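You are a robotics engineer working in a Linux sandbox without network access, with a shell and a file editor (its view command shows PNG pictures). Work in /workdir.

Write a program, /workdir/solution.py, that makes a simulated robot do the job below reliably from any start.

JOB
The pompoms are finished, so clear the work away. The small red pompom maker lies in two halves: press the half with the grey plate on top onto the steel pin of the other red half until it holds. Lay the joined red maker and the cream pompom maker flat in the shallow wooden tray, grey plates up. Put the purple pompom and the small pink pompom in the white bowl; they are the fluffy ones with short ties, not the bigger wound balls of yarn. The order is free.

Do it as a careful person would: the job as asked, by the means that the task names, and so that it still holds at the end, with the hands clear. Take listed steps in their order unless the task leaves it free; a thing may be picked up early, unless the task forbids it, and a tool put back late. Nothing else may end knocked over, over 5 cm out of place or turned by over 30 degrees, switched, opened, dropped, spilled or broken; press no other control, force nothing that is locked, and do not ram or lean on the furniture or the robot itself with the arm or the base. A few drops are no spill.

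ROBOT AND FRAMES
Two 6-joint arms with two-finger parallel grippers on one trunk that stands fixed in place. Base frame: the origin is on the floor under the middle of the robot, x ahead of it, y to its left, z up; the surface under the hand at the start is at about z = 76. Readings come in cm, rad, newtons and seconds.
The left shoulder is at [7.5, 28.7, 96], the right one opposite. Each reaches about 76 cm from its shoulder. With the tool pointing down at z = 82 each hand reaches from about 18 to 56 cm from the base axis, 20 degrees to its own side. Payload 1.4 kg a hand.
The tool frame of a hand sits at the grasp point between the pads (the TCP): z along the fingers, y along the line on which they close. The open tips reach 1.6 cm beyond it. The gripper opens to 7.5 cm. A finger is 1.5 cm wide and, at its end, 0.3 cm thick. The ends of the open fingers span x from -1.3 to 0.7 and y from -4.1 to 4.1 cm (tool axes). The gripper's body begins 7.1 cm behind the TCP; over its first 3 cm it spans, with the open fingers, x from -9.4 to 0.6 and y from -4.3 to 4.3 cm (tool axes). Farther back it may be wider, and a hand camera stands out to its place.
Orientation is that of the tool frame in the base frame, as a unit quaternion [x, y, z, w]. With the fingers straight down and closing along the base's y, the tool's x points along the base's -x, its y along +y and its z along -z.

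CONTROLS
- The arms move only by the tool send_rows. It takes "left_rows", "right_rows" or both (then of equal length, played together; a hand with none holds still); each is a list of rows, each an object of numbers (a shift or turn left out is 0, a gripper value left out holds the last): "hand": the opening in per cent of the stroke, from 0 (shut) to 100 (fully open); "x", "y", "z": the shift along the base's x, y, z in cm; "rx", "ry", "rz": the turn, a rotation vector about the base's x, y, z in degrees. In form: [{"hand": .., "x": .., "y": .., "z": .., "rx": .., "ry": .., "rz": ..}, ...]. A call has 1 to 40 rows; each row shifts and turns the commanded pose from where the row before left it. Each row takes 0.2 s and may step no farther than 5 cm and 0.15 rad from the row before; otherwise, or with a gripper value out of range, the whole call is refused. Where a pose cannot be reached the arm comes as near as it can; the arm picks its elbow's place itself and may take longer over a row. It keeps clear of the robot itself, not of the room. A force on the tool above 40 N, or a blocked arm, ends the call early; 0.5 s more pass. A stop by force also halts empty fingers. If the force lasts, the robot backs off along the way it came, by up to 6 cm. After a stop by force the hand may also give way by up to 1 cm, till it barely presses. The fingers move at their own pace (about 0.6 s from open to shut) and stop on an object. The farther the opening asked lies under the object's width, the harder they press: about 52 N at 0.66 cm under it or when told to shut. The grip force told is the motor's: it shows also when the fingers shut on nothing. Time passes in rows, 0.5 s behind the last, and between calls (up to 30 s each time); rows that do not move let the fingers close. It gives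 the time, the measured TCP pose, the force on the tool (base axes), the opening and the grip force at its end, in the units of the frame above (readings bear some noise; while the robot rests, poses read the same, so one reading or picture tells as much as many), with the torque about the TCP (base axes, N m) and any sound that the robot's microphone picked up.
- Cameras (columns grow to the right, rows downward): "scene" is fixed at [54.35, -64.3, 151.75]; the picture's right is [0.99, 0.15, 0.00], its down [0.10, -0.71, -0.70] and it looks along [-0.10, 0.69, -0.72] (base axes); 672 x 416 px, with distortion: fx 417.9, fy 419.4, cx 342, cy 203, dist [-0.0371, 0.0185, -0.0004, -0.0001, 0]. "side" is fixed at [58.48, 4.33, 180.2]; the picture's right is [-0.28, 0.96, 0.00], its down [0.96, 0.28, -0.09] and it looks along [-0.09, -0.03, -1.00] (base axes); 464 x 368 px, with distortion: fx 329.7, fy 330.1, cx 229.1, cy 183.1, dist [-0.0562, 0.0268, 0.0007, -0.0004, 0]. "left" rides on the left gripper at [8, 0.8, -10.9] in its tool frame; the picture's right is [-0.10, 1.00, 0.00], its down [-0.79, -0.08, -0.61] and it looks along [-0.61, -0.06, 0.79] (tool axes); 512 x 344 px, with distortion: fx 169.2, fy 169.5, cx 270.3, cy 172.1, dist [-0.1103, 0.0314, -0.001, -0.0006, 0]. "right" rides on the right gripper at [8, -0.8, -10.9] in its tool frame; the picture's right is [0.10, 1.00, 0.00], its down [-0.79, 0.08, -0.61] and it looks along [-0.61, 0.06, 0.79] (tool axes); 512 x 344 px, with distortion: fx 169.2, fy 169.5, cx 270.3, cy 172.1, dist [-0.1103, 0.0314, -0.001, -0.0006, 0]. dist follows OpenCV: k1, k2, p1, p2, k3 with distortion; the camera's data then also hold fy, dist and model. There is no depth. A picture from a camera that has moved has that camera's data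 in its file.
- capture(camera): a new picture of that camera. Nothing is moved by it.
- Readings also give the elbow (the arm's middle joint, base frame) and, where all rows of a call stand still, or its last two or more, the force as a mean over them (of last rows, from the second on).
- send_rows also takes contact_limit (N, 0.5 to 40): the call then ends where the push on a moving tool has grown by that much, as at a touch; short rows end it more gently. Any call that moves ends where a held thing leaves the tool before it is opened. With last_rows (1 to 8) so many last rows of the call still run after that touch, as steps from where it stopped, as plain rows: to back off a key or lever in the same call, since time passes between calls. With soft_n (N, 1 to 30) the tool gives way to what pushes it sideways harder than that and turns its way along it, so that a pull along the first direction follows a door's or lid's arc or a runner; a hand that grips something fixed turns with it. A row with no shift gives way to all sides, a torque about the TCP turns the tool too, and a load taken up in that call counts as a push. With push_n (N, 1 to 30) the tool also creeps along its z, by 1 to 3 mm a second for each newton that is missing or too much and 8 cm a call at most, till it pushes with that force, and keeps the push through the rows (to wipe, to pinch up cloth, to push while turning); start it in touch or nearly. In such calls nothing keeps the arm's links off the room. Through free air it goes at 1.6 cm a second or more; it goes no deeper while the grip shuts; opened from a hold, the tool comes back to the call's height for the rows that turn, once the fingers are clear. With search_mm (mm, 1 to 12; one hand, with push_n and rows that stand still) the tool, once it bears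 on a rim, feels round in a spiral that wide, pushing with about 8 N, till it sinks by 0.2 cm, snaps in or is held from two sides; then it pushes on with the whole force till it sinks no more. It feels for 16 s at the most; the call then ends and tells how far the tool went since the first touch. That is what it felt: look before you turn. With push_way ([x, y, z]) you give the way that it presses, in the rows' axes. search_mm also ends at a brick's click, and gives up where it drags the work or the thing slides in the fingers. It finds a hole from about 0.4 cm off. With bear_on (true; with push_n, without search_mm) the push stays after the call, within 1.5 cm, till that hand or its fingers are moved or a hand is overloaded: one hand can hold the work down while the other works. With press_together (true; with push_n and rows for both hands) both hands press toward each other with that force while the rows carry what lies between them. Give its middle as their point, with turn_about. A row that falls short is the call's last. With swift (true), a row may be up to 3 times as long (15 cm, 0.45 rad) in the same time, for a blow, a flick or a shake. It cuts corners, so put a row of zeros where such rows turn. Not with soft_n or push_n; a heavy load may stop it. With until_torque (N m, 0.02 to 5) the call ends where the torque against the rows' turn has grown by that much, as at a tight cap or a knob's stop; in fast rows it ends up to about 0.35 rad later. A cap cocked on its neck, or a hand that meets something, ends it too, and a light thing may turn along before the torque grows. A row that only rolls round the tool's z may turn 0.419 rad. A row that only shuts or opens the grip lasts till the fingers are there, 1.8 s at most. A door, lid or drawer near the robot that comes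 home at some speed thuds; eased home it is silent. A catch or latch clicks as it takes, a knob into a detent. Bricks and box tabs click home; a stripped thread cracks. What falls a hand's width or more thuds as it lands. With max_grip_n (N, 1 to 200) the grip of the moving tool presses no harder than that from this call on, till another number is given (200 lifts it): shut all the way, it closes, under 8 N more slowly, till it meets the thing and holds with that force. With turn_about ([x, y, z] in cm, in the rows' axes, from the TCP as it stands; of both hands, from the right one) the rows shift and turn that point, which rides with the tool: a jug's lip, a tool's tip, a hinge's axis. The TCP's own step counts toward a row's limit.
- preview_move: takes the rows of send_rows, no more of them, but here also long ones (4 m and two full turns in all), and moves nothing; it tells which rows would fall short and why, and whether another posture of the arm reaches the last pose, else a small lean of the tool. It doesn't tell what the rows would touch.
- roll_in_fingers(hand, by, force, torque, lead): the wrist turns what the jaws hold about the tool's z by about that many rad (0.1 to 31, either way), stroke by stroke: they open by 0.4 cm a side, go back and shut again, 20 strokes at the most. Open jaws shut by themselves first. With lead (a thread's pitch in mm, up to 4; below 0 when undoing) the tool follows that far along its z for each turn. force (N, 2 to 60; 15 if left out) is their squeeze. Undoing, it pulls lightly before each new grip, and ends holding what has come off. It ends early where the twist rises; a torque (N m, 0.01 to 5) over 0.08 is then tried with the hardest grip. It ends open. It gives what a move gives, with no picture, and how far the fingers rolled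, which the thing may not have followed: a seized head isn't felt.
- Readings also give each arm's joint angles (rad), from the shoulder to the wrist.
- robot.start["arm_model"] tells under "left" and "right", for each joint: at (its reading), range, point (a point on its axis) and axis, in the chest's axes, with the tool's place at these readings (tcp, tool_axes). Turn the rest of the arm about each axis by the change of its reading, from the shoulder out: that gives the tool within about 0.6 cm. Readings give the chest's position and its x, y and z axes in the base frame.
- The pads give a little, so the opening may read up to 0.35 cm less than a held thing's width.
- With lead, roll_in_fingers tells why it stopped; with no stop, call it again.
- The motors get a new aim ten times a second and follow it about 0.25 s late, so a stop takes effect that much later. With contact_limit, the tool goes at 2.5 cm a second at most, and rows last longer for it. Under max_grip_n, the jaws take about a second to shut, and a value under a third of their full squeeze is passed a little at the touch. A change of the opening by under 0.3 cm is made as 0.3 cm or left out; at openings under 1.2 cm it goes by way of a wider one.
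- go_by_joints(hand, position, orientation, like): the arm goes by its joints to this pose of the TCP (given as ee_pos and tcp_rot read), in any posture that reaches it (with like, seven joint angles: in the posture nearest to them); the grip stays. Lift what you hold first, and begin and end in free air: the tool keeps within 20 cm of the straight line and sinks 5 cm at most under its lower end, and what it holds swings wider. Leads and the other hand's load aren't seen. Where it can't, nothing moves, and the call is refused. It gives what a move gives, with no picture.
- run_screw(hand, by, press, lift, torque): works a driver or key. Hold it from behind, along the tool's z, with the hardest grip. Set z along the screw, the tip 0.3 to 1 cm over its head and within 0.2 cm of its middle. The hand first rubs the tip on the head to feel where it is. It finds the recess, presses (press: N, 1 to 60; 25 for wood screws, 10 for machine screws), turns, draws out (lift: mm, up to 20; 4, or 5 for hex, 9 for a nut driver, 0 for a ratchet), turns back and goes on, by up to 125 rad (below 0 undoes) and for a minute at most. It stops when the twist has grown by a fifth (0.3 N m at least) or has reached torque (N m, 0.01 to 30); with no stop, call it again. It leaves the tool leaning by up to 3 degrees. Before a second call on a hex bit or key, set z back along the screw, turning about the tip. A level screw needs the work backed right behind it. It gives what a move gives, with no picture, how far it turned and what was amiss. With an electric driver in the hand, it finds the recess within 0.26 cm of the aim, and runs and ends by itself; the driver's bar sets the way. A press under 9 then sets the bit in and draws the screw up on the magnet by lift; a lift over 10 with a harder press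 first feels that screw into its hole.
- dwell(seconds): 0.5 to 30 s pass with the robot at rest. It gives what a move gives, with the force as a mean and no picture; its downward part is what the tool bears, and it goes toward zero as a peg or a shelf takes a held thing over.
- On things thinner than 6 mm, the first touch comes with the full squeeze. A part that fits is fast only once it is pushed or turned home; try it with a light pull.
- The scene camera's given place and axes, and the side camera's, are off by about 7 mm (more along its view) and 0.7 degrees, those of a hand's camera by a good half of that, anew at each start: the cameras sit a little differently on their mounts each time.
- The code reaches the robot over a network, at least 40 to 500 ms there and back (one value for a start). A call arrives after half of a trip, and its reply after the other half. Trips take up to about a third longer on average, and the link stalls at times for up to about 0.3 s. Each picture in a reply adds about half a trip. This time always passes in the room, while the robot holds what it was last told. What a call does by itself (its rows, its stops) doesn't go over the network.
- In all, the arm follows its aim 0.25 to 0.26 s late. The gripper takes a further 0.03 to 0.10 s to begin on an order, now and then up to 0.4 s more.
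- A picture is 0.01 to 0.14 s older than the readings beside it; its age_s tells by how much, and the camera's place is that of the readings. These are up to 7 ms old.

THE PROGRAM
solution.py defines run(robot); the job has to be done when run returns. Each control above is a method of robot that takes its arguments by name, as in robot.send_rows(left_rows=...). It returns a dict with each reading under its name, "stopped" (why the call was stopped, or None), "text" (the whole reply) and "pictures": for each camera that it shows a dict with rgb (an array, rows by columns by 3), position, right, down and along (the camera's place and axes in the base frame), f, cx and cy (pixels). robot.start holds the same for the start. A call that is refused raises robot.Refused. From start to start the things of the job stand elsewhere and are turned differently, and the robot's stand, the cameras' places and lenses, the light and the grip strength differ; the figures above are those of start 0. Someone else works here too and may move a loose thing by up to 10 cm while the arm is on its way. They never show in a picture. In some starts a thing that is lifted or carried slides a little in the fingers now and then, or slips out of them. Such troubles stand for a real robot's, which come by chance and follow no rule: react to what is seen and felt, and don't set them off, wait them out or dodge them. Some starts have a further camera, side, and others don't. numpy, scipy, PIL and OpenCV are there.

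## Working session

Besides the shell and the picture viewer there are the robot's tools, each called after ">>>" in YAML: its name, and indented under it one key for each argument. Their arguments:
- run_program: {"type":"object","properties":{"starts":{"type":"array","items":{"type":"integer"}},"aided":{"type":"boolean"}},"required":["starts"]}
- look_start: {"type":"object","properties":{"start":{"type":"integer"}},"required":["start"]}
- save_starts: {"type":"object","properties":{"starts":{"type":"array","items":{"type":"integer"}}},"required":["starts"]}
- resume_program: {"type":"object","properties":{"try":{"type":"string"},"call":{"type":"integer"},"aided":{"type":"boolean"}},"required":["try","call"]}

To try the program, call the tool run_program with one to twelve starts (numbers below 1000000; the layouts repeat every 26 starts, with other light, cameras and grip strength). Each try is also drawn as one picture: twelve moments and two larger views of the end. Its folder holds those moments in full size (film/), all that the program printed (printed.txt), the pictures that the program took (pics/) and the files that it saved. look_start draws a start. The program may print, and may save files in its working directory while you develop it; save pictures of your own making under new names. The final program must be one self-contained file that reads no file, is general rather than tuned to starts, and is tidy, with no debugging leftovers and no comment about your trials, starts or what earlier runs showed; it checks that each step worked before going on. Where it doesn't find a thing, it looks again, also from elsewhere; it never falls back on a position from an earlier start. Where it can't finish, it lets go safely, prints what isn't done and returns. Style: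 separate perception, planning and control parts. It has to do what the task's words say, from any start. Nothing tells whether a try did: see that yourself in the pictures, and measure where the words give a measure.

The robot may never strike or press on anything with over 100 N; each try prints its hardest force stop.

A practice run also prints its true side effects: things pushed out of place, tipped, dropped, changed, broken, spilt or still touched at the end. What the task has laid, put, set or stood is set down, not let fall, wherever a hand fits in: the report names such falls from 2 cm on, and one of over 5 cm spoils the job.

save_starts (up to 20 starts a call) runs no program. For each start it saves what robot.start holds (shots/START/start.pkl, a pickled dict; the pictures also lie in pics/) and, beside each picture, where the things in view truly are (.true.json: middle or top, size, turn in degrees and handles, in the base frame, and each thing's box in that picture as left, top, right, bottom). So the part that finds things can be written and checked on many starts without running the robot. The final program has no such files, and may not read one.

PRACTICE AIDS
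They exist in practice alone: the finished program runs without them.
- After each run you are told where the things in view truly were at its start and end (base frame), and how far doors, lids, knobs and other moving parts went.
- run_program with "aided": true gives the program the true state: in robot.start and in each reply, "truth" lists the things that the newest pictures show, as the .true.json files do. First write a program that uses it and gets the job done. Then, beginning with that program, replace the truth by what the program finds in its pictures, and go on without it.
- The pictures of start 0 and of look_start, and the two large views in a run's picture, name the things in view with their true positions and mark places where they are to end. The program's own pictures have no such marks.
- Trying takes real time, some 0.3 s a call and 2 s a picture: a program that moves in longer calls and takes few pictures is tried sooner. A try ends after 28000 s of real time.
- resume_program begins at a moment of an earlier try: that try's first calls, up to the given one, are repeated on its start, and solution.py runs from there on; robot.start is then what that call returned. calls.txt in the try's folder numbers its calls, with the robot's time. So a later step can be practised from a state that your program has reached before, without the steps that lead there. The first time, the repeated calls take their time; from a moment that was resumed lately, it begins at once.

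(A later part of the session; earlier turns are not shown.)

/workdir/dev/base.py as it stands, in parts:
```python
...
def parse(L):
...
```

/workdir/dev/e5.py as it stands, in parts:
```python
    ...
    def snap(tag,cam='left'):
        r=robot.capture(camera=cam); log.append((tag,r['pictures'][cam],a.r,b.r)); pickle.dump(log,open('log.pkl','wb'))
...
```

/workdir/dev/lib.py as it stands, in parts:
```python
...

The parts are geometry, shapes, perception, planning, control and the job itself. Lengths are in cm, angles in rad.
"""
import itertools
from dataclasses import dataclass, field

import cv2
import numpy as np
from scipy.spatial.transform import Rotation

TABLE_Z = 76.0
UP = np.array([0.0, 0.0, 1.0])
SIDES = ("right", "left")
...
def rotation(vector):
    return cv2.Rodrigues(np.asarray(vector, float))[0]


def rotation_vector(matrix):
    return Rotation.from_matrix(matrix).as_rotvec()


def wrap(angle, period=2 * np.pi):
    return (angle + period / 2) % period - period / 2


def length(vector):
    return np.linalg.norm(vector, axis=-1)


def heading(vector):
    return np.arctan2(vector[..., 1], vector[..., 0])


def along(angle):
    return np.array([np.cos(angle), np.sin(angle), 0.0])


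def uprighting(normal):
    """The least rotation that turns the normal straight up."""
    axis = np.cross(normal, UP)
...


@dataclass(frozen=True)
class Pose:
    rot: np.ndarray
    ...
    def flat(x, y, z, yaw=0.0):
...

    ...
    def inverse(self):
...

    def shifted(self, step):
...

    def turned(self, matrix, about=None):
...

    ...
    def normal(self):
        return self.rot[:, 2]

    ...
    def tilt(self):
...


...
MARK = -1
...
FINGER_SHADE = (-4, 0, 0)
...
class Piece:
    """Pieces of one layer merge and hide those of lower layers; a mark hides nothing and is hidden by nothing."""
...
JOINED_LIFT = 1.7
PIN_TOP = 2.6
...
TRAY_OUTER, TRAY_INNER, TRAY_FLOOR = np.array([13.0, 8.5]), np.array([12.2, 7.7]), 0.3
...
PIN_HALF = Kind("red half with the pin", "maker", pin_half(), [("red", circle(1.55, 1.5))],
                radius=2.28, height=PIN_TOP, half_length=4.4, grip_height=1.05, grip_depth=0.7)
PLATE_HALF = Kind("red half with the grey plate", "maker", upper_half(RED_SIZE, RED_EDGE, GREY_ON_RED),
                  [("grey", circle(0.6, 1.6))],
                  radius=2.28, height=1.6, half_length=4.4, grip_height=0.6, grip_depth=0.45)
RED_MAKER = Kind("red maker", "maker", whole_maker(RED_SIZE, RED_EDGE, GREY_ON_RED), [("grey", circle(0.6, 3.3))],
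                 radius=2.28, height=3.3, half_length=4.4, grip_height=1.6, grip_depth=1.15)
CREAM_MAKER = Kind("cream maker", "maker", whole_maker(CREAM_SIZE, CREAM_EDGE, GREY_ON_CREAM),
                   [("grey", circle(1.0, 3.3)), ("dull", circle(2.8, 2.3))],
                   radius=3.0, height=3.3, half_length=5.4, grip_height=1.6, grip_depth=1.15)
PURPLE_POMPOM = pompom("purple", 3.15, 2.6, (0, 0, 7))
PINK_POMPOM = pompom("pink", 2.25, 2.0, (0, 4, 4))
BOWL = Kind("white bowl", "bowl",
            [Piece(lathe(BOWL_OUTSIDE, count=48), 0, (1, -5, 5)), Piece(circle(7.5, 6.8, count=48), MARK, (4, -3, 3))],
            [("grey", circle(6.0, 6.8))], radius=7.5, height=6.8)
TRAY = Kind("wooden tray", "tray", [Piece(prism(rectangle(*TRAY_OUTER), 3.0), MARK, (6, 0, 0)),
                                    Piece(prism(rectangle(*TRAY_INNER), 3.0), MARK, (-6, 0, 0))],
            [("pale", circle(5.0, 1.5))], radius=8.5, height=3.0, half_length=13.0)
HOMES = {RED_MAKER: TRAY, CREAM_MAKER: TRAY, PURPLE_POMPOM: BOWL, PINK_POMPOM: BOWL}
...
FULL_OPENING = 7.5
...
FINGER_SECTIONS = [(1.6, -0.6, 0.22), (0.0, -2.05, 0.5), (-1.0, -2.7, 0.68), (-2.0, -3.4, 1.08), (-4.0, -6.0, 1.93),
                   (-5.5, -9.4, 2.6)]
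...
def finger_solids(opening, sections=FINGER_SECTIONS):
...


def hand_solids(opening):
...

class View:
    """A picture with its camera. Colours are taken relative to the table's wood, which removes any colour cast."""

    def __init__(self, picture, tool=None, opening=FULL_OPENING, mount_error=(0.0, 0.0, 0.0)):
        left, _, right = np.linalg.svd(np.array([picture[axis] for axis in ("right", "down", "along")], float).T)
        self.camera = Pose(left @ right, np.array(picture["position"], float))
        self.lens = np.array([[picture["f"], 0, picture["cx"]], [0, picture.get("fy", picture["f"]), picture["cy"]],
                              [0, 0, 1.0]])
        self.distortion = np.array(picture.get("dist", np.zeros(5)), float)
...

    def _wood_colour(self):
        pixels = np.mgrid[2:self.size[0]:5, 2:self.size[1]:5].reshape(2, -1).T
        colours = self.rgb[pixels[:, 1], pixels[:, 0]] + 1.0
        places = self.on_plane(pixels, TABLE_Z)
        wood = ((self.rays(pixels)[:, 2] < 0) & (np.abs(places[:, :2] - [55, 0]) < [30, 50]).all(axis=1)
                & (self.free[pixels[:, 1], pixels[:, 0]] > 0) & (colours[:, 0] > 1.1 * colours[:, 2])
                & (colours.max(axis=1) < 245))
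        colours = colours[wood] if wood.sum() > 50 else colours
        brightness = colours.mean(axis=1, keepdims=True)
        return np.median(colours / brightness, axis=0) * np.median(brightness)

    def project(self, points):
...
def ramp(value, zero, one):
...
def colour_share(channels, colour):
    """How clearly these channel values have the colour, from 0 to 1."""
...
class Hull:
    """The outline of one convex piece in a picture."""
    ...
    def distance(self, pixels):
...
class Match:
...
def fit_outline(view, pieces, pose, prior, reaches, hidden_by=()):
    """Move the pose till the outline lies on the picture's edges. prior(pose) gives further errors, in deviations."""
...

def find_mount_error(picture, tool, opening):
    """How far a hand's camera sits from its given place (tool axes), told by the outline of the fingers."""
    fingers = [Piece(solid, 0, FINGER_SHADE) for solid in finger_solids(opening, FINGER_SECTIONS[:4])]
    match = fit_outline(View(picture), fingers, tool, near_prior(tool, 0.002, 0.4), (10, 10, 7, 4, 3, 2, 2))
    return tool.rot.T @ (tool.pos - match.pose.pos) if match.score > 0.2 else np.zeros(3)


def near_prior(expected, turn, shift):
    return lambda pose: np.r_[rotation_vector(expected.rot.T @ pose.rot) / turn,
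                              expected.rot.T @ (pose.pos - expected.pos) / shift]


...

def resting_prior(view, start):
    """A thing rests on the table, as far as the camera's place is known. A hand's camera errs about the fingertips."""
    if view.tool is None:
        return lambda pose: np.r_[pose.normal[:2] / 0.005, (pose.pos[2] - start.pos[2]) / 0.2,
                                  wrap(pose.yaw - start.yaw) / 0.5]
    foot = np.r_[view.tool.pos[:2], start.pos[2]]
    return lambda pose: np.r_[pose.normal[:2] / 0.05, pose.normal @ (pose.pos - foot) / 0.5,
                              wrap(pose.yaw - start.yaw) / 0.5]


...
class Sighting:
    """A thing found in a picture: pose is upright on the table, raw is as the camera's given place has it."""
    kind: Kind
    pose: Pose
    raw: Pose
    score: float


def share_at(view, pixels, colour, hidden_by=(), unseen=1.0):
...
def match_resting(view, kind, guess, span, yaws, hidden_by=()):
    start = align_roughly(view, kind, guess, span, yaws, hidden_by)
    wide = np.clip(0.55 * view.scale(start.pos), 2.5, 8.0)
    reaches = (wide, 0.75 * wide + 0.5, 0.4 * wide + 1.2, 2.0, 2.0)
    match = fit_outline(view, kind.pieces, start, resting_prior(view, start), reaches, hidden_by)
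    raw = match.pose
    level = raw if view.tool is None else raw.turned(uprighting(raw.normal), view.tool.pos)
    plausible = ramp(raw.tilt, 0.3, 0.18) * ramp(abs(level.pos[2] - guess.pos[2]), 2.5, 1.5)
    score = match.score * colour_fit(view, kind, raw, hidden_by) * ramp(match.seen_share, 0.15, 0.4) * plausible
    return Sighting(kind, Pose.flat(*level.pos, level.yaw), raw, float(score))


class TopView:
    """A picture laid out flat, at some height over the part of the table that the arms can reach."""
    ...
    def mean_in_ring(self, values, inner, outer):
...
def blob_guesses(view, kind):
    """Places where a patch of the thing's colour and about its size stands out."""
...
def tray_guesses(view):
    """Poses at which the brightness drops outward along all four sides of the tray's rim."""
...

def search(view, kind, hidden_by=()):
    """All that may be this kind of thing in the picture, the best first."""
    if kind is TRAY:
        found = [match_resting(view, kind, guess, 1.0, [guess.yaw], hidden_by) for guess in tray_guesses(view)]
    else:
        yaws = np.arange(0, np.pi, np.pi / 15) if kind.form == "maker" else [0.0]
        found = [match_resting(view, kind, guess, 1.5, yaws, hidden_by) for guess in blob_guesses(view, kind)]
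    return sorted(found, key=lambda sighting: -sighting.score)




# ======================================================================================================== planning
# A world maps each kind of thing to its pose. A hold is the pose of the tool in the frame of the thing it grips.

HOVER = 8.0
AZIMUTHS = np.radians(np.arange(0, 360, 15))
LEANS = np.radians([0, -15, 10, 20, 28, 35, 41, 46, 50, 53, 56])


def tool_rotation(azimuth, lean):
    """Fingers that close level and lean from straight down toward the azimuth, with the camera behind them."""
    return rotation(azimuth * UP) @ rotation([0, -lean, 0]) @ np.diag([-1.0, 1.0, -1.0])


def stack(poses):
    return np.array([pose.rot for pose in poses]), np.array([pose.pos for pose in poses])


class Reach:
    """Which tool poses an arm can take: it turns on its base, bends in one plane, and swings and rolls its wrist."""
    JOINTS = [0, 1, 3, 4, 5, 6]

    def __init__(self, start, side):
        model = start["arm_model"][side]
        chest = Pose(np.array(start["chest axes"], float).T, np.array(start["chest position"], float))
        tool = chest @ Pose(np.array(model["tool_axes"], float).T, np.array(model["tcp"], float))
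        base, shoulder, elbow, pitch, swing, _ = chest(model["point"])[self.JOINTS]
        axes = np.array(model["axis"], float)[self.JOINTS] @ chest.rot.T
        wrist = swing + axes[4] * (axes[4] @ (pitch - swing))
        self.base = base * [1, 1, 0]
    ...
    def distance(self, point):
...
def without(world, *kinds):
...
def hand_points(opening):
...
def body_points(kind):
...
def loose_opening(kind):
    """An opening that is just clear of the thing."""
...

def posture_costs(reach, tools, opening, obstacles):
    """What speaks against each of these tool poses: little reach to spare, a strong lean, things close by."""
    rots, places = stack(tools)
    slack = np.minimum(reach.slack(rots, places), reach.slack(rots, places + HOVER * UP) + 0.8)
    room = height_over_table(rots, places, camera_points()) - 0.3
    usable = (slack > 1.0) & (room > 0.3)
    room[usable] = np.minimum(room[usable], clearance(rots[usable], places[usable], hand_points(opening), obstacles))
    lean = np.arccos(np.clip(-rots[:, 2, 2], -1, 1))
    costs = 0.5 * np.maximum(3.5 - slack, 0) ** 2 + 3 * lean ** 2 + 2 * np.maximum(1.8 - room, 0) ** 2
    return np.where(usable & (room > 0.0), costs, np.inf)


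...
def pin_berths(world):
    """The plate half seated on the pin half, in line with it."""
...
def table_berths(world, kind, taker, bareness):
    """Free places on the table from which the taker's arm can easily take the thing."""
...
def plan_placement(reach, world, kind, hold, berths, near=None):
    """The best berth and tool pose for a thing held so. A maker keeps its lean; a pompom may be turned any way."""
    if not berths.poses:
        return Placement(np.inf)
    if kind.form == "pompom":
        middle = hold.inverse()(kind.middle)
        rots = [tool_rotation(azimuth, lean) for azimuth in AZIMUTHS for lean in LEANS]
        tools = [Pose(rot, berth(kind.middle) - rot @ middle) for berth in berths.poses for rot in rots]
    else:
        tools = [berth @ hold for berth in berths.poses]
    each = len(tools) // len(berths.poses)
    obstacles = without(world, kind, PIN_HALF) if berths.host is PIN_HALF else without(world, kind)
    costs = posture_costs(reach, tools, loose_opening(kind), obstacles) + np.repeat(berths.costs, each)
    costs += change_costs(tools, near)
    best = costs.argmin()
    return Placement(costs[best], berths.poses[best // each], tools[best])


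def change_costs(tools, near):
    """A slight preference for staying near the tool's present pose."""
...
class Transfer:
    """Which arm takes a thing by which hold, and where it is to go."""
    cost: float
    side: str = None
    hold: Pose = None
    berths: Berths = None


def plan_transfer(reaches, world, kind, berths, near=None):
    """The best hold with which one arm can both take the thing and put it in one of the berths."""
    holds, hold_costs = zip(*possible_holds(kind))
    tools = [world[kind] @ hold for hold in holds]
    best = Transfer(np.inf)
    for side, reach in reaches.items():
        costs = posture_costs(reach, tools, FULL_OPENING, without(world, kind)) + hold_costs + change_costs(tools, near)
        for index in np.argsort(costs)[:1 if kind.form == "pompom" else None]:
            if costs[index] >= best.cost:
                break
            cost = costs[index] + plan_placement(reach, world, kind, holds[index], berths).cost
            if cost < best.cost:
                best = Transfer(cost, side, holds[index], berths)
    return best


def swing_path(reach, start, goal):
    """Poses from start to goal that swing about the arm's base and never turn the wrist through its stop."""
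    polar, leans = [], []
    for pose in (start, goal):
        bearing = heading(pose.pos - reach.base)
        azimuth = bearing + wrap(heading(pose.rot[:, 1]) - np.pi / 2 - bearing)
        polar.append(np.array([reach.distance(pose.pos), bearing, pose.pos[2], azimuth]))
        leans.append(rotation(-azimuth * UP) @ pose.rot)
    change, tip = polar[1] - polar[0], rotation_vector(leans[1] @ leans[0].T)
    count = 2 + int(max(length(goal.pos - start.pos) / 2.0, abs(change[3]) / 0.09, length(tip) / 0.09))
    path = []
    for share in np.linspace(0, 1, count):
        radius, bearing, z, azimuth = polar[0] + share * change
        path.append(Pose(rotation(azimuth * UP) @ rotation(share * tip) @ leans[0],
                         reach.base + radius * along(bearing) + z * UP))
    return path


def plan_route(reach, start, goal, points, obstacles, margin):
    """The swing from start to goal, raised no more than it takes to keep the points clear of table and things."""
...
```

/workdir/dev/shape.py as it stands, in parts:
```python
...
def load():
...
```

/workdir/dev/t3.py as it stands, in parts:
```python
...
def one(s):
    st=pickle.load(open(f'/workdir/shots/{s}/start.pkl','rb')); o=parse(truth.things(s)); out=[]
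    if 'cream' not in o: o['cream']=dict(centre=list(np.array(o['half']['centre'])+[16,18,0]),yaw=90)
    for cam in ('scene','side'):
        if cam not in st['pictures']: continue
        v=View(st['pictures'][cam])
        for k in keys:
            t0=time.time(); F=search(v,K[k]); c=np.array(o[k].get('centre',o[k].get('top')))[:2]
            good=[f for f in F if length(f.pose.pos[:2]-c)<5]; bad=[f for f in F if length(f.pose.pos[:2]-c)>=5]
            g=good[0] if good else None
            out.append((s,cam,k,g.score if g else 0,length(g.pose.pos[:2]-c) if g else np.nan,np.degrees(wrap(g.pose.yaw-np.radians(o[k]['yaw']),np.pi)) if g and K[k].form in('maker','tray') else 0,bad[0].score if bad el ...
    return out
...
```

```bash
cd /workdir; python - <<'E'
p='src/c_perception.py'; s=open(p).read()
a=s.index('class View:'); b=s.index('    def _wood_colour(')
s=s[:a]+'''def camera_pose(picture):
    left, _, right = np.linalg.svd(np.array([picture[axis] for axis in ("right", "down", "along")], float).T)
    return Pose(left @ right, np.array(picture["position"], float))


class View:
    """A picture with its camera. Colours are taken relative to the table's wood, which removes any colour cast."""

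    def __init__(self, picture, tool=None, mount=None, opening=FULL_OPENING):
        self.tool = tool
        self.camera = camera_pose(picture) if tool is None else tool @ mount
        self.tilt_doubt = 0.005 if tool is None else 0.05
        self.lens = np.array([[picture["f"], 0, picture["cx"]], [0, picture.get("fy", picture["f"]), picture["cy"]],
                              [0, 0, 1.0]])
        self.distortion = np.array(picture.get("dist", np.zeros(5)), float)
        self.rgb = picture["rgb"]
        self.size = np.array(self.rgb.shape[1::-1])
        self.free = np.ones(self.rgb.shape[:2], np.uint8)
        if tool is not None:
            for solid in hand_solids(opening):
                cv2.fillConvexPoly(self.free, cv2.convexHull(self.project(tool(solid)).round().astype(np.int32)), 0)
            self.free = cv2.erode(self.free, np.ones((5, 5), np.uint8))
        relative = (self.rgb / self._wood_colour()).astype(np.float32)
        red, green, blue = cv2.split(relative)
        self.channels = np.dstack([relative.mean(axis=2), red - green, blue - green])

    def level(self, turn):
        """Put the hand's tilt right, once something that lies flat has shown it."""
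        self.camera, self.tool = self.camera.turned(turn, self.tool.pos), self.tool.turned(turn)
        self.tilt_doubt = 0.015

'''+s[b:]
a=s.index('def find_mount_error('); b=s.index('def near_prior(')
s=s[:a]+'''def find_mount(picture, tool, opening):
    """Where a hand's camera really sits in the tool's frame, told by the outline of the fingers."""
    view = View(picture)
    fingers = [Piece(solid, 0, FINGER_SHADE) for solid in finger_solids(opening, FINGER_SECTIONS[:4])]
    match = fit_outline(view, fingers, tool, near_prior(tool, 0.002, 0.4), (10, 10, 7, 4, 3, 2, 2))
    return (match.pose if match.score > 0.2 else tool).inverse() @ view.camera


'''+s[b:]
a=s.index('def resting_prior('); b=s.index('@dataclass\nclass Sighting')
s=s[:a]+'''def resting_prior(view, start):
    """A thing rests on the table, as far as the camera's place is known. A hand's camera errs about the fingertips."""
    foot, doubt = (start.pos, 0.2) if view.tool is None else (np.r_[view.tool.pos[:2], start.pos[2]], 0.5)
    return lambda pose: np.r_[pose.normal[:2] / view.tilt_doubt, pose.normal @ (pose.pos - foot) / doubt,
                              wrap(pose.yaw - start.yaw) / 0.5]


'''+s[b:]
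s=s.replace('''    """A thing found in a picture: pose is upright on the table, raw is as the camera's given place has it."""
    kind: Kind
    pose: Pose
    raw: Pose
    score: float
''','''    """A thing found in a picture. The turn about the fingertips, which set it upright, is a hand's error of tilt."""
    pose: Pose
    score: float
    turn: np.ndarray
''')
s=s.replace('''    level = raw if view.tool is None else raw.turned(uprighting(raw.normal), view.tool.pos)
''','''    turn = uprighting(raw.normal)
    level = raw.turned(turn, None if view.tool is None else view.tool.pos)
''')
s=s.replace('''    return Sighting(kind, Pose.flat(*level.pos, level.yaw), raw, float(score))
''','''    yaw = 0.0 if kind.half_length == 0 else guess.yaw + wrap(level.yaw - guess.yaw, np.pi)
    return Sighting(Pose.flat(*level.pos, yaw), float(score), turn)
''')
a=s.index('def search(')
s=s[:a]+'''def search(view, kind, hidden_by=()):
    """All that may be this kind of thing in the picture."""
    if kind is TRAY:
        return [match_resting(view, kind, guess, 1.0, [guess.yaw], hidden_by) for guess in tray_guesses(view)]
    yaws = np.arange(0, np.pi, np.pi / 15) if kind.form == "maker" else [0.0]
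    return [match_resting(view, kind, guess, 1.5, yaws, hidden_by) for guess in blob_guesses(view, kind)]


def apart(one, other):
    return length((one.pos - other.pos)[:2])


def refind(view, kind, expected, hidden_by=()):
    """The thing at about its expected pose."""
    turns = np.radians([0, -6, 6, -13, 13]) if kind.half_length else np.zeros(1)
    return match_resting(view, kind, expected, 1.5, expected.yaw + turns, hidden_by)


def find_near(view, kind, expected, hidden_by=()):
    """The thing in a hand's picture, where it is expected or where it has been moved to; None if it does not show."""
    best = refind(view, kind, expected, hidden_by)
    if best.score < 0.55:
        others = [sighting for sighting in search(view, kind, hidden_by) if apart(sighting.pose, expected) < 18]
        best = max([best] + others, key=lambda sighting: sighting.score)
        if kind.half_length:
            best.pose = Pose.flat(*best.pose.pos, expected.yaw + wrap(best.pose.yaw - expected.yaw, np.pi))
    return best if best.score > LEAST_SCORE else None


def most_likely(views, found, weight):
    """The pose that the views agree on best, taken from the steepest of those that show it well; None if none does."""
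    def backing(pose):
        return [max([other.score for other in others if apart(other.pose, pose) < 6], default=0.0) for others in found]

    def worth(pose):
        scores = backing(pose)
        return weight(pose) * (max(scores) + sum(scores)) / 2

    rated = [(view, sighting) for view, sightings in zip(views, found) for sighting in sightings]
    best = max((sighting.pose for _, sighting in rated), key=worth, default=None)
    if best is None or worth(best) < LEAST_SCORE:
        return None
    good = [(view, sighting.pose) for view, sighting in rated
            if apart(sighting.pose, best) < 6 and sighting.score > 0.7 * max(backing(best))]
    return min(good, key=lambda pair: apart(pair[0].camera, pair[1]) / (pair[0].camera.pos[2] - TABLE_Z))[1]


def bareness(views):
    """A function that tells how surely the table is bare round a point, from 0 to 1."""
    tops = [TopView(view, 0.0) for view in views]
    bare = np.max([top.mean_in_ring(colour_share(top.channels, "wood"), 0, 5.0) for top in tops], axis=0)
    return lambda point: bare[tuple(((point[:2] - TopView.GRID[0, 0]) / TopView.STEP).round().astype(int))]


def cover(view, kind, pose):
    """The parts of the picture that a thing hides."""
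    return [Hull(view, pose(piece.points)) for piece in kind.pieces if piece.layer != MARK]


def find_hold(view, kind, hold):
    """The hold as the hand's own picture shows it, after any sliding; None if the thing is not between the fingers."""
    expected = view.tool @ hold.inverse()
    if kind.form == "pompom":
        colour, points = kind.swatches[0]
        return hold if share_at(view, view.project(expected(points)), colour, unseen=0.0) > 0.35 else None
    best = Match(expected, 0.0, 0.0)
    for slide in [(0, 0, 0), (0, 0, 0.7), (0.7, 0, 0), (-0.7, 0, 0), (0.7, 0, 0.9), (-0.7, 0, 0.9)]:
        start = expected.shifted(view.tool.rot @ slide)
        match = fit_outline(view, kind.pieces, start, near_prior(start, 0.15, 0.5), (8, 6, 4, 3, 2, 2))
        best = max(best, match, key=lambda each: each.score)
        if best.score > 0.6:
            break
    return best.pose.inverse() @ view.tool if best.score > LEAST_SCORE else None


def find_beneath(view, pin, plate):
    """The pin half, mostly hidden by the plate half that is held above it."""
    return fit_outline(view, PIN_HALF.pieces, pin, near_prior(pin, 0.015, 0.3), (6, 4, 3, 2, 2),
                       cover(view, PLATE_HALF, plate))
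'''
s=s.replace('''perception

def camera_pose''','''perception

LEAST_SCORE = 0.3


def camera_pose''')
open(p,'w').write(s)

p='src/d_planning.py'; s=open(p).read()
s=s.replace('''    """Which arm takes a thing by which hold, and where it is to go."""
    cost: float
    side: str = None
    hold: Pose = None
    berths: Berths = None
''','''    """Which arm takes a thing by which hold, and the berth that it can then put it in."""
    cost: float
    side: str = None
    hold: Pose = None
    berth: Pose = None
''')
s=s.replace('''            cost = costs[index] + plan_placement(reach, world, kind, holds[index], berths).cost
            if cost < best.cost:
                best = Transfer(cost, side, holds[index], berths)
    return best
''','''            placement = plan_placement(reach, world, kind, holds[index], berths)
            if costs[index] + placement.cost < best.cost:
                best = Transfer(costs[index] + placement.cost, side, holds[index], placement.berth)
    return best


@dataclass
class Errand:
    """A thing to move: to its goal, or, given a taker, to a place on the table that suits the taker's arm."""
    kind: Kind
    taker: Reach = None
    bareness: object = None

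    def berths(self, world):
        if self.taker:
            return table_berths(world, self.kind, self.taker, self.bareness)
        if self.kind is PLATE_HALF:
            return pin_berths(world)
        return (tray_berths if HOMES[self.kind] is TRAY else bowl_berths)(world, self.kind)

    def plan(self, reaches, world, near=None):
        return plan_transfer(reaches, world, self.kind, self.berths(world), near)


def choose_errand(reaches, world, kind, bareness):
    """Take the thing straight to its goal, or first bring it or the pin half nearer; None if neither can be done."""
    direct = Errand(kind)
    best, least = direct, direct.plan(reaches, world).cost
    for moved, taker in itertools.product([kind, PIN_HALF] if kind is PLATE_HALF else [kind], reaches.values()):
        if least < DETOUR_COST:
            break
        detour = Errand(moved, taker, bareness)
        first = detour.plan(reaches, world)
        if DETOUR_COST + first.cost < least:
            cost = DETOUR_COST + first.cost + min(direct.plan(reaches, {**world, moved: first.berth}).cost, 100.0)
            if cost < least:
                best, least = detour, cost
    return best if np.isfinite(least) else None
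''')
s=s.replace("HOVER = 8.0\n","HOVER = 8.0\nDETOUR_COST = 3.0\n")
s=s.replace("def posture_costs(reach, tools, opening, obstacles):","def posture_costs(reach, tools, opening, obstacles, lean_weight=3.0):")
s=s.replace("+ 3 * lean ** 2 +","+ lean_weight * lean ** 2 +")
s=s.replace('''    obstacles = without(world, kind, PIN_HALF) if berths.host is PIN_HALF else without(world, kind)
    costs = posture_costs(reach, tools, loose_opening(kind), obstacles) + np.repeat(berths.costs, each)
    costs += change_costs(tools, near)
''','''    if berths.host is PIN_HALF:
        costs = posture_costs(reach, tools, loose_opening(kind), without(world, kind, PIN_HALF), lean_weight=30.0)
    else:
        costs = posture_costs(reach, tools, loose_opening(kind), without(world, kind))
    costs += np.repeat(berths.costs, each) + change_costs(tools, near)
''')
open(p,'w').write(s)
E
cat > src/e_control.py <<'E'


# ========================================================================================================= control

class Setback(Exception):
    """A step has not worked out, so the job has to look again and try anew."""


def rows_between(start, goal, stride):
    shift, turn = goal.pos - start.pos, rotation_vector(goal.rot @ start.rot.T)
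    count = 1 + int(max(length(shift) / stride, length(turn) / 0.13))
    step = np.r_[shift, np.degrees(turn)] / count
    return [dict(zip(("x", "y", "z", "rx", "ry", "rz"), step.tolist())) for _ in range(count)]


class Arm:
    """One arm. Its joints are soft, so it is steered by its readings; its camera shows how far these are tilted."""

    def __init__(self, robot, side):
        self.robot, self.side = robot, side
        self.reach = Reach(robot.start, side)
        self.reading = robot.start
        self.skew = np.eye(3)
        self.command = self.pose
        picture = robot.start["pictures"].get(side) or self.picture()
        self.mount = find_mount(picture, self.pose, self.opening)
        self.rest = self.reach.pose(24.0, 0.75 * np.sign(self.reach.base[1]), TABLE_Z + 22, 0.3)
        self.load, self.hold = None, None

    @property
    def pose(self):
        rot = Rotation.from_quat(self.reading[f"{self.side}_tcp_rot"]).as_matrix()
        return Pose(self.skew @ rot, np.array(self.reading[f"{self.side}_ee_pos"], float))

    @property
    def opening(self):
        return self.reading[f"{self.side}_grip_width"]

    @property
    def load_pose(self):
        return self.pose @ self.hold.inverse()

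    def picture(self):
        return self.robot.capture(camera=self.side)["pictures"][self.side]

    def look(self):
        return View(self.picture(), self.pose, self.mount, self.opening)

    def level(self, turn):
        """Take the tool to be turned so much from where it was thought to be."""
        self.skew, self.command = turn @ self.skew, self.command.turned(turn)

    def send(self, rows, **options):
        self.reading = self.robot.send_rows(**{f"{self.side}_rows": rows}, **options)
        if self.reading["stopped"]:
            self.command = self.pose
        return self.reading["stopped"]

    def follow(self, poses, stride=2.5):
        rows = []
        for pose in poses:
            rows += rows_between(self.command.turned(self.skew.T), pose.turned(self.skew.T), stride)
            self.command = pose
        for first in range(0, len(rows), 40):
            stopped = self.send(rows[first:first + 40])
            if stopped:
                raise Setback(f"the {self.side} arm was stopped: {stopped}")

    def nudge(self, shift, turn=(0.0, 0.0, 0.0), stride=1.5):
        self.follow([self.command.turned(rotation(turn)).shifted(shift)], stride)

    def approach(self, target, tolerance=0.25, tries=5):
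        """Go straight to a pose close by, and correct till the readings agree with it."""
        for gain in [1.0] + [0.7] * tries:
            shift, turn = target.pos - self.pose.pos, rotation_vector(target.rot @ self.pose.rot.T)
            if length(shift * [1, 1, 0.5]) < tolerance and length(turn) < 0.02:
                break
            self.nudge(gain * shift, gain * turn)
            if length(self.command.pos - self.pose.pos) > 3.0:
                self.follow([self.pose])
                raise Setback(f"the {self.side} arm does not follow")

    def rise(self, height):
        self.nudge((height + min(1.0, height)) * UP, stride=1.2)

    def lower(self, target, step=0.3, give=0.6):
        """Sink to the target in short steps that hold the course, but no farther once something bears the hand."""
        idle = -1.0
        while idle < give:
            miss = target.pos - self.pose.pos
            if miss[2] > -0.04:
                return
            down = np.clip(-miss[2], 0.12, step)
            self.nudge(np.r_[0.5 * miss[:2].clip(-0.3, 0.3), -down])
            sunk = target.pos[2] - miss[2] - self.pose.pos[2]
            idle = 0.0 if sunk > 0.5 * down else idle + down - sunk
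        self.nudge(give * UP)

    def travel(self, goal, world):
        """Swing over to the goal, clear of all things; with a load no higher than that takes."""
        self.level(self.skew.T)
        points = hand_points(self.opening)
        if self.load:
            points = np.vstack([points, self.hold.inverse()(body_points(self.load))])
        obstacles = without(world, self.load)
        self.follow(plan_route(self.reach, self.pose, goal, points, obstacles, 2.3 if self.load else 4.0),
                    stride=2.2 if self.load else 4.0)

    def park(self, world):
        if apart(self.pose, self.rest) > 4:
            self.travel(self.rest, world)

    def open(self, width=FULL_OPENING):
        self.send([{"hand": 100 * width / FULL_OPENING}], max_grip_n=200)
        self.load, self.hold = None, None

    def shut(self, force):
        self.send([{"hand": 0}, {"x": 0.0}, {"x": 0.0}], max_grip_n=force)

    def press_down(self, force):
        """Press straight down, and tell whether something was heard to snap."""
        self.send([{"x": 0.0} for _ in range(8)], push_n=force, push_way=[0, 0, -1])
        self.command = self.pose
        return "snap" in self.reading["text"]
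E
cat > src/f_job.py <<'E'


# ========================================================================================================= the job

MAKER_GRIP, POMPOM_GRIP, PRESS = 40.0, 10.0, 28.0
MOST_SETBACKS = 6


def is_near(pose, other):
    return length(pose.pos - other.pos) < 3.0 and length(rotation_vector(pose.rot @ other.rot.T)) < 0.3


def is_home(kind, pose, home):
    local = home.inverse()(pose.pos)
    if HOMES[kind] is TRAY:
        return (np.abs(local[:2]) < TRAY_INNER - 2).all()
    return length(local[:2]) < 5.0


class Job:
    def __init__(self, robot):
        self.robot = robot
        self.arms = {side: Arm(robot, side) for side in SIDES}
        self.reaches = {side: arm.reach for side, arm in self.arms.items()}
        self.cameras = [name for name in ("scene", "side") if name in robot.start["pictures"]]
        self.world, self.bareness = {}, None
        self.joined = False
        self.stowed = {}
        self.doubted = []
        self.setbacks = Counter()

    # ---- looking

    def loose_things(self):
        red = [RED_MAKER] if self.joined else [PLATE_HALF, PIN_HALF]
        return [kind for kind in red + [CREAM_MAKER, PURPLE_POMPOM, PINK_POMPOM] if kind not in self.stowed]

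    def credit(self, kind, pose):
        """How far to believe a sighting: less out of reach, far from the last one, or where a close look failed."""
        reach = min(reach.distance(pose.pos) for reach in self.reaches.values())
        moved = apart(pose, self.world[kind]) if kind in self.world else 0.0
        doubts = sum(other is kind and apart(pose, place) < 5 for other, place in self.doubted)
        return ramp(reach, 84, 74) * (1.0 if moved < 18 else 0.7) * 0.8 ** doubts

    def settle_on(self, kind, pose):
        self.world[kind] = pose
        self.world.update({thing: pose @ local for thing, local in self.stowed.items() if HOMES[thing] is kind})

    def find_in(self, views, kinds):
        """Note where these things are, and give those that the views do not show."""
        missing = []
        for kind in kinds:
            pose = most_likely(views, [search(view, kind) for view in views], partial(self.credit, kind))
            if pose is None:
                missing.append(kind)
            else:
                self.settle_on(kind, Pose.flat(*pose.pos[:2], TABLE_Z, pose.yaw))
        return missing

    def survey(self, needed):
        """Look over the table with the arms out of the way; look for what is needed with the hands as well."""
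        for arm in self.arms.values():
            arm.park(self.world)
        views = [View(self.robot.capture(camera=name)["pictures"][name]) for name in self.cameras]
        self.bareness = bareness(views)
        missing = [kind for kind in self.find_in(views, [TRAY, BOWL] + self.loose_things()) if kind in needed]
        for arm in self.arms.values():
            for lookout in lookouts(arm.reach):
                if missing:
                    arm.travel(lookout, self.world)
                    missing = self.find_in([arm.look()], missing)
            arm.park(self.world)
        if missing:
            raise Setback(f"the {missing[0].name} is not to be seen")

    def watch(self, arm):
        """A picture from the hand, in which any load is checked, and the parts of it that the load hides."""
        view = arm.look()
        if not arm.load:
            return view, ()
        kind, hold = arm.load, find_hold(view, arm.load, arm.hold) if arm.opening > 0.3 else None
        if hold is None:
            raise Setback(f"the {kind.name} is not in the hand")
        arm.hold = hold
        return view, cover(view, kind, arm.load_pose)

    def inspect(self, arm, kind):
        """Find the thing from close by, level the hand by it, and correct the places of its neighbours."""
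        view, hidden = self.watch(arm)
        hidden = [*hidden, *(hull for thing in self.stowed if HOMES[thing] is kind
                             for hull in cover(view, thing, self.world[thing]))]
        sighting = find_near(view, kind, self.world[kind], hidden)
        if sighting is None:
            self.doubted.append((kind, self.world[kind]))
            raise Setback(f"the {kind.name} is not where it was seen")
        self.settle_on(kind, sighting.pose)
        if kind.form != "pompom":
            view.level(sighting.turn)
            arm.level(sighting.turn)
        for other, pose in without(self.world, kind, arm.load, *self.stowed).items():
            if apart(pose, arm.pose) < 14 + max(other.radius, other.half_length):
                sighting = refind(view, other, pose, hidden)
                if sighting.score > 0.45:
                    self.settle_on(other, sighting.pose)

    # ---- taking and putting

    def hover_over(self, errand):
        """Bring a hand over the thing, planning anew after each close look till it is where the plan wants it."""
        kind, arm = errand.kind, None
        for _ in range(5):
            transfer = errand.plan(self.reaches, self.world, arm and arm.pose.shifted(-HOVER * UP))
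            if transfer.side is None:
                break
            hover = (self.world[kind] @ transfer.hold).shifted(HOVER * UP)
            if arm is self.arms[transfer.side] and is_near(arm.pose, hover):
                return arm, transfer.hold
            if arm and arm is not self.arms[transfer.side]:
                arm.park(self.world)
            arm = self.arms[transfer.side]
            arm.open()
            arm.travel(hover, self.world)
            self.inspect(arm, kind)
        raise Setback(f"there is no good way to take the {kind.name}")

    def take(self, errand):
        kind = errand.kind
        arm, hold = self.hover_over(errand)
        for height in (min(kind.height, 3.5) + 0.7, 1.2):
            expected = self.world[kind]
            arm.approach((expected @ hold).shifted(height * UP))
            self.inspect(arm, kind)
            if apart(self.world[kind], expected) > 1.5 or abs(wrap(self.world[kind].yaw - expected.yaw)) > 0.3:
                raise Setback(f"the {kind.name} has moved")
        grasp = self.world[kind] @ hold
        arm.approach(grasp.shifted(0.8 * UP), tolerance=0.2)
        arm.lower(grasp)
        arm.shut(MAKER_GRIP if kind.form == "maker" else POMPOM_GRIP)
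        if kind.form == "maker" and abs(arm.opening - 2 * kind.radius) > 0.6:
            raise Setback(f"the fingers have missed the ring of the {kind.name}")
        arm.load, arm.hold = kind, self.world[kind].inverse() @ arm.pose
        arm.rise(2.0)
        self.watch(arm)
        return arm

    def carry(self, arm, errand):
        """Bring the load over its berth, planning anew after each close look, and give the placement."""
        for visit in range(5):
            berths = errand.berths(self.world)
            placement = plan_placement(arm.reach, self.world, arm.load, arm.hold, berths, arm.pose if visit else None)
            if placement.tool is None:
                break
            top = self.world[berths.host](berths.host.height * UP)[2] if berths.host else TABLE_Z
            hover = placement.tool.shifted((top + 2.3 - placement.berth.pos[2]) * UP)
            if berths.host is PIN_HALF:
                hover = hover.shifted(-3.5 * np.cross(hover.rot[:, 1], -UP))
            if visit and is_near(arm.pose, hover):
                return placement
            arm.travel(hover, self.world)
            if berths.host:
                self.inspect(arm, berths.host)
            else:
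                self.watch(arm)
        raise Setback(f"there is no good way to put the {arm.load.name} down")

    def let_go(self, arm):
        kind = arm.load
        self.world[kind] = Pose.flat(*(arm.load_pose(kind.middle) - kind.middle), arm.load_pose.yaw)
        arm.open(loose_opening(kind))
        arm.rise(HOVER)
        arm.open()

    def put(self, arm, errand):
        placement = self.carry(arm, errand)
        arm.approach(placement.tool.shifted((arm.pose.pos[2] - placement.tool.pos[2]) * UP), tolerance=0.4)
        arm.approach(placement.tool.shifted(1.0 * UP))
        self.watch(arm)
        arm.lower(placement.tool.shifted(-0.3 * UP) if errand.kind.form == "maker" else placement.tool)
        self.let_go(arm)

    # ---- joining

    def measure_join(self, arm):
        """Where the held half is in the frame of the pin half beneath it."""
        view, _ = self.watch(arm)
        match = find_beneath(view, self.world[PIN_HALF], arm.load_pose)
        if match.score < 0.45:
            return None
        self.world[PIN_HALF] = match.pose
        return match.pose.inverse() @ arm.load_pose

    def over_pin(self, arm, height):
        """The tool pose that has the held half in line with the pin half, so high above it."""
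        pin = self.world[PIN_HALF]
        yaw = np.pi * round(wrap(arm.load_pose.yaw - pin.yaw) / np.pi)
        return pin @ Pose.flat(0, 0, height, yaw) @ arm.hold

    def thread(self, arm):
        """Lower the held half on to the pin, and tell whether the pin has gone in."""
        for _ in range(4):
            arm.approach(self.over_pin(arm, PIN_TOP + 0.4), tolerance=0.06, tries=9)
            place = self.measure_join(arm)
            if place is None:
                return False
            if length(place.pos[:2]) < 0.1:
                break
        arm.lower(self.over_pin(arm, JOINED_LIFT - 0.8), step=0.2)
        place = self.measure_join(arm)
        return place is not None and place.pos[2] < JOINED_LIFT + 0.4 and length(place.pos[:2]) < 0.3

    def holds_on(self, arm):
        """Lift the held half, and tell whether the pin half comes along."""
        together = arm.pose.inverse() @ self.world[PIN_HALF]
        arm.approach(arm.pose.shifted(2.0 * UP), tolerance=0.5)
        view, _ = self.watch(arm)
        match = find_beneath(view, arm.pose @ together, arm.load_pose)
        return match.score > 0.45 and length(match.pose.pos - arm.load_pose.pos) < JOINED_LIFT + 0.5

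    def join(self, arm, errand):
        for _ in range(4):
            self.carry(arm, errand)
            if self.thread(arm):
                arm.press_down(PRESS)
                seated = arm.pose
                self.measure_join(arm)
                if self.holds_on(arm):
                    arm.lower(seated.shifted(-0.2 * UP))
                    self.let_go(arm)
                    del self.world[PLATE_HALF]
                    self.world[RED_MAKER], self.joined = self.world.pop(PIN_HALF), True
                    return
            arm.rise(2.0)
        raise Setback("the halves will not join")

    # ---- the whole

    def confirm(self, arm, kind):
        """Look whether the thing lies in its home, and note it as put away if so."""
        home = HOMES[kind]
        self.inspect(arm, home)
        self.inspect(arm, kind)
        if is_home(kind, self.world[kind], self.world[home]):
            self.stowed[kind] = self.world[home].inverse() @ self.world[kind]

    def advance(self, kind):
        self.survey([kind, HOMES.get(kind, PIN_HALF)])
        errand = choose_errand(self.reaches, self.world, kind, self.bareness)
        if errand is None:
            raise Setback(f"the {kind.name} is out of reach")
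        arm = self.take(errand)
        if errand.taker:
            self.put(arm, errand)
            self.setbacks[kind] += 0.5
        elif kind is PLATE_HALF:
            self.join(arm, errand)
        else:
            self.put(arm, errand)
            self.confirm(arm, kind)

    def recover(self):
        """Set down what the hands still hold, and lift them clear."""
        for arm in self.arms.values():
            if arm.load:
                with suppress(Setback):
                    self.watch(arm)
                    self.put(arm, Errand(arm.load, arm.reach, self.bareness))
            with suppress(Setback):
                if arm.pose.pos[2] < TABLE_Z + HOVER:
                    arm.open(min(FULL_OPENING, arm.opening + 1.5))
                    arm.rise(HOVER)
                arm.open()

    def work(self):
        while True:
            open_tasks = [kind for kind in self.loose_things()
                          if kind is not PIN_HALF and self.setbacks[kind] < MOST_SETBACKS]
            if not open_tasks:
                break
            try:
                self.advance(open_tasks[0])
            except Setback as setback:
                print(f"Trying again: {setback}.")
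                self.setbacks[open_tasks[0]] += 1
                self.recover()
        for arm in self.arms.values():
            arm.park(self.world)


def run(robot):
    job = Job(robot)
    job.work()
    print("Not done:", [kind.name for kind in job.loose_things()])
E
python - <<'E'
p='/workdir/src/a_geometry.py'; s=open(p).read()
s=s.replace("import itertools\nfrom dataclasses import dataclass, field\n","import itertools\nfrom collections import Counter\nfrom contextlib import suppress\nfrom dataclasses import dataclass\nfrom functools import partial\n")
open(p,'w').write(s)
p='/workdir/src/d_planning.py'; s=open(p).read()
s=s.replace('''def swing_path(''','''def lookouts(reach):
    """Poses high over the table from which a hand's camera sees other parts of it."""
    inward = -np.sign(reach.base[1])
    return [reach.pose(32.0, inward * bearing, TABLE_Z + 20, 0.0) for bearing in (0.1, 0.55, 0.9)]


def swing_path(''')
open(p,'w').write(s)
E
cat > dev/trace.py <<'E'


# ---------------------------------------------------------------- dev tracing
import pickle, time, traceback
np.set_printoptions(precision=2, suppress=True, linewidth=200)
LOG = []; TRUTH = {}; CALLS = [0]
def _truth(r):
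    for t in r.get('truth') or []:
        n = t['name']; k = None
        if n == 'pompom maker' and t['size'][0] < 8: k = 'pin'
        elif n == 'pompom maker half' and t['size'][0] < 8: k = 'half'
        elif n == 'pompom maker half' and t['size'][0] < 10.5: k = 'cream'
        elif n == 'wooden tray' and 'centre' in t: k = 'tray'
        elif n == 'bowl': k = 'bowl'
        elif n == 'pompom':
            c = np.array(t['corners']); k = 'purple' if np.linalg.norm(c[0] - c[2]) > 5.4 else 'pink'
        if k: TRUTH[k] = t
KEY = {PIN_HALF: 'pin', PLATE_HALF: 'half', RED_MAKER: 'pin', CREAM_MAKER: 'cream', TRAY: 'tray', BOWL: 'bowl', PURPLE_POMPOM: 'purple', PINK_POMPOM: 'pink'}
SHORT = {**KEY, RED_MAKER: 'red'}
def _tp(kind):
    t = TRUTH.get(KEY[kind])
    return np.array(t.get('centre', t.get('top'))) if t else None
def _te(kind, pose):
    t = _tp(kind)
    return '' if t is None else f'err {(pose.pos - t)[:2]}'
class Spy:
    def __init__(s, robot): s.r = robot; s.start = robot.start; s.Refused = robot.Refused
    def capture(s, camera):
        r = s.r.capture(camera=camera); CALLS[0] += 1; TRUTH.clear() if camera != 'side' else None; _truth(r)
        LOG.append(dict(call=CALLS[0], camera=camera, picture=r['pictures'][camera], truth=dict(TRUTH))); return r
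    def send_rows(s, **kw):
        r = s.r.send_rows(**kw); CALLS[0] += 1
        extra = [l for l in r['text'].split('\n') if l and not l.startswith(('left_', 'right_', 'chest', 'time_s', 'left joints', 'right joints', 'truth'))]
        if extra: print(f'   #{CALLS[0]} TEXT', [e[:230] for e in extra])
        return r
    def __getattr__(s, n): return getattr(s.r, n)
def _wrap(owner, name, after):
    f = getattr(owner, name) if isinstance(owner, type) else owner[name]
    def g(*a, **k):
        out = f(*a, **k); after(out, *a, **k); return out
    setattr(owner, name, g) if isinstance(owner, type) else owner.__setitem__(name, g)
MOVES = open('moves.txt', 'w')
def _sent(out, arm, rows, **k):
    r = arm.reading; s = arm.side
    print(CALLS[0], s[0], len(rows), k or '', 'pos', arm.pose.pos, 'lag', arm.pose.pos - arm.command.pos, np.degrees(rotation_vector(arm.pose.rot @ arm.command.rot.T)).round(1), 'F', r[s + '_contact_force'], 'w', arm.opening, r[s + '_grip_force'], 't', r['time_s'], file=MOVES, flush=True)
_wrap(Arm, 'send', _sent)
_wrap(Arm, 'look', lambda v, arm: LOG[-1].update(tool=(v.tool.rot, v.tool.pos), mount=(arm.mount.rot, arm.mount.pos), opening=arm.opening, load=arm.load and SHORT[arm.load], hold=arm.hold and (arm.hold.rot, arm.hold.pos), world={SHORT[k]: (p.rot, p.pos) for k, p in JOB[0].world.items()}))
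G = globals(); JOB = []
_wrap(G, 'find_near', lambda o, v, kind, e, *a: print(f'   #{CALLS[0]} p{len(LOG)-1} see', SHORT[kind], 'NONE' if o is None else f'{o.score:.2f} {o.pose.pos} d {o.pose.pos - e.pos} tilt {np.degrees(rotation_vector(o.turn))[:2].round(1)} {_te(kind, o.pose)}'))
_wrap(G, 'find_hold', lambda o, v, kind, h: print(f'   #{CALLS[0]} p{len(LOG)-1} hold', SHORT[kind], 'NONE' if o is None else f'{o.inverse().pos} d {o.inverse().pos - h.inverse().pos} turn {np.degrees(rotation_vector(o.rot.T @ h.rot)).round(1)}'))
def _beneath(m, v, pin, plate):
    rel = m.pose.inverse() @ plate; t = (_tp(PLATE_HALF) - _tp(PIN_HALF)) if 'pin' in TRUTH and 'half' in TRUTH else None
    print(f'   #{CALLS[0]} p{len(LOG)-1} beneath {m.score:.2f} rel {m.pose.rot @ rel.pos} tilt {np.degrees(rel.tilt):.1f} toolz {v.tool.pos[2]:.2f} true {t}')
_wrap(G, 'find_beneath', _beneath)
_wrap(Job, 'find_in', lambda o, job, views, kinds: print(f'#{CALLS[0]} SURVEY', ' '.join(f'{SHORT[k]}:' + ('MISSING' if k in o else f'{job.world[k].pos[:2].round(1)}' + ('' if _tp(k) is None else f'e{length((job.world[k].pos - _tp(k))[:2]):.1f}')) for k in kinds)))
_wrap(G, 'choose_errand', lambda o, r, w, kind, b: print('ERRAND', SHORT[kind], o and (SHORT[o.kind], 'relay' if o.taker else 'direct')))
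_wrap(Job, 'hover_over', lambda o, job, e: print(f'   #{CALLS[0]} grasp', o[0].side, f'lean {np.degrees(np.arccos(-o[1].rot[2, 2])):.0f} az {np.degrees(heading((job.world[e.kind] @ o[1]).rot[:, 1])) - 90:.0f}'))
_wrap(Job, 'carry', lambda o, job, arm, e: print(f'   #{CALLS[0]} place {o.berth.pos} cost {o.cost:.1f} lean {np.degrees(np.arccos(-o.tool.rot[2, 2])):.0f}'))
_wrap(Arm, 'shut', lambda o, arm, f: print(f'   #{CALLS[0]} shut w {arm.opening} F {arm.reading[arm.side + "_grip_force"]}'))
_wrap(Arm, 'lower', lambda o, arm, t, **k: print(f'   #{CALLS[0]} lowered, off {arm.pose.pos - t.pos}'))
_wrap(Arm, 'press_down', lambda o, arm, f: print(f'   #{CALLS[0]} pressed snap={o} z {arm.pose.pos[2]}'))
_wrap(Job, '__init__', lambda o, job, r: JOB.append(job))
_run = run
def run(robot):
    try: _run(Spy(robot))
    except Exception: traceback.print_exc(file=__import__('sys').stdout)
    finally: pickle.dump(LOG, open('log.pkl', 'wb')); print('calls', CALLS[0], 'pictures', len(LOG), 'time', JOB[0].arms['right'].reading['time_s'] if JOB else 0)
E
cat > dev/build.sh <<'E'
#!/bin/bash
# build.sh [extra files]: solution.py = sources + extras
cd /workdir
cat src/[a-z]_*.py > dev/lib.py
cat dev/lib.py "$@" > solution.py
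E
dev/build.sh dev/trace.py; python -c "
import ast;ast.parse(open('solution.py').read())"; sed -i 's/F=search(v,K\[k\]);/F=sorted(search(v,K[k]),key=lambda s:-s.score);/' dev/t3.py; python dev/t3.py "range(26)" cream,purple,pink
```

```text
cream score [0.45 0.49 0.59 0.66 0.76] err [0.01 0.41 0.79 1.95 4.2 ] yaw [0.01 0.13 0.64 2.5  7.59] false [0.29 0.33 0.46 0.51 0.54] t 0.66
     1 side 0.45 0.6 1 0.51 [63. 42.]
     4 side 0.5 0.8 -1 0.45 [57. 52.]
     6 side 0.45 0.5 8 0.43 [62. 45.]
     7 side 0.57 0.2 0 0.49 [57. 41.]
     8 side 0.58 0.5 7 0.49 [61. 41.]
     9 side 0.6 0.9 -2 0.49 [62. 40.]
     10 side 0.58 1.6 0 0.52 [55. 46.]
     11 side 0.59 0.5 3 0.54 [62. 45.]
     12 side 0.53 1.6 1 0.48 [61. 40.]
     14 side 0.53 0.5 0 0.5 [57. 47.]
     15 scene 0.6 1.6 1 0.5 [83. 37.]
     15 side 0.57 0.8 3 0.51 [82. 31.]
     16 side 0.54 0.7 0 0.48 [57. 46.]
     17 scene 0.52 2.0 4 0.48 [52. 51.]
     18 side 0.6 0.2 0 0.49 [62. 46.]
     19 scene 0.6 1.2 0 0.48 [82. 35.]
     19 side 0.48 0.0 1 0.39 [82. 30.]
     20 side 0.49 1.8 0 0.46 [55. 40.]
     23 side 0.56 1.2 0 0.53 [55. 42.]
     24 side 0.48 0.5 6 0.43 [55. 45.]
     25 side 0.49 0.5 1 0.5 [57. 51.]
purple score [0.42 0.61 0.69 0.84 0.88] err [0.07 0.24 0.83 1.97 4.58] yaw [0. 0. 0. 0. 0.] false [0.   0.   0.   0.19 0.6 ] t 0.05
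     0 scene 0.69 0.8 0 0.58 [79. 63.]
pink score [0.64 0.75 0.84 0.9  0.94] err [0.14 0.37 0.88 2.04 3.91] yaw [0. 0. 0. 0. 0.] false [0. 0. 0. 0. 0.] t 0.04
```

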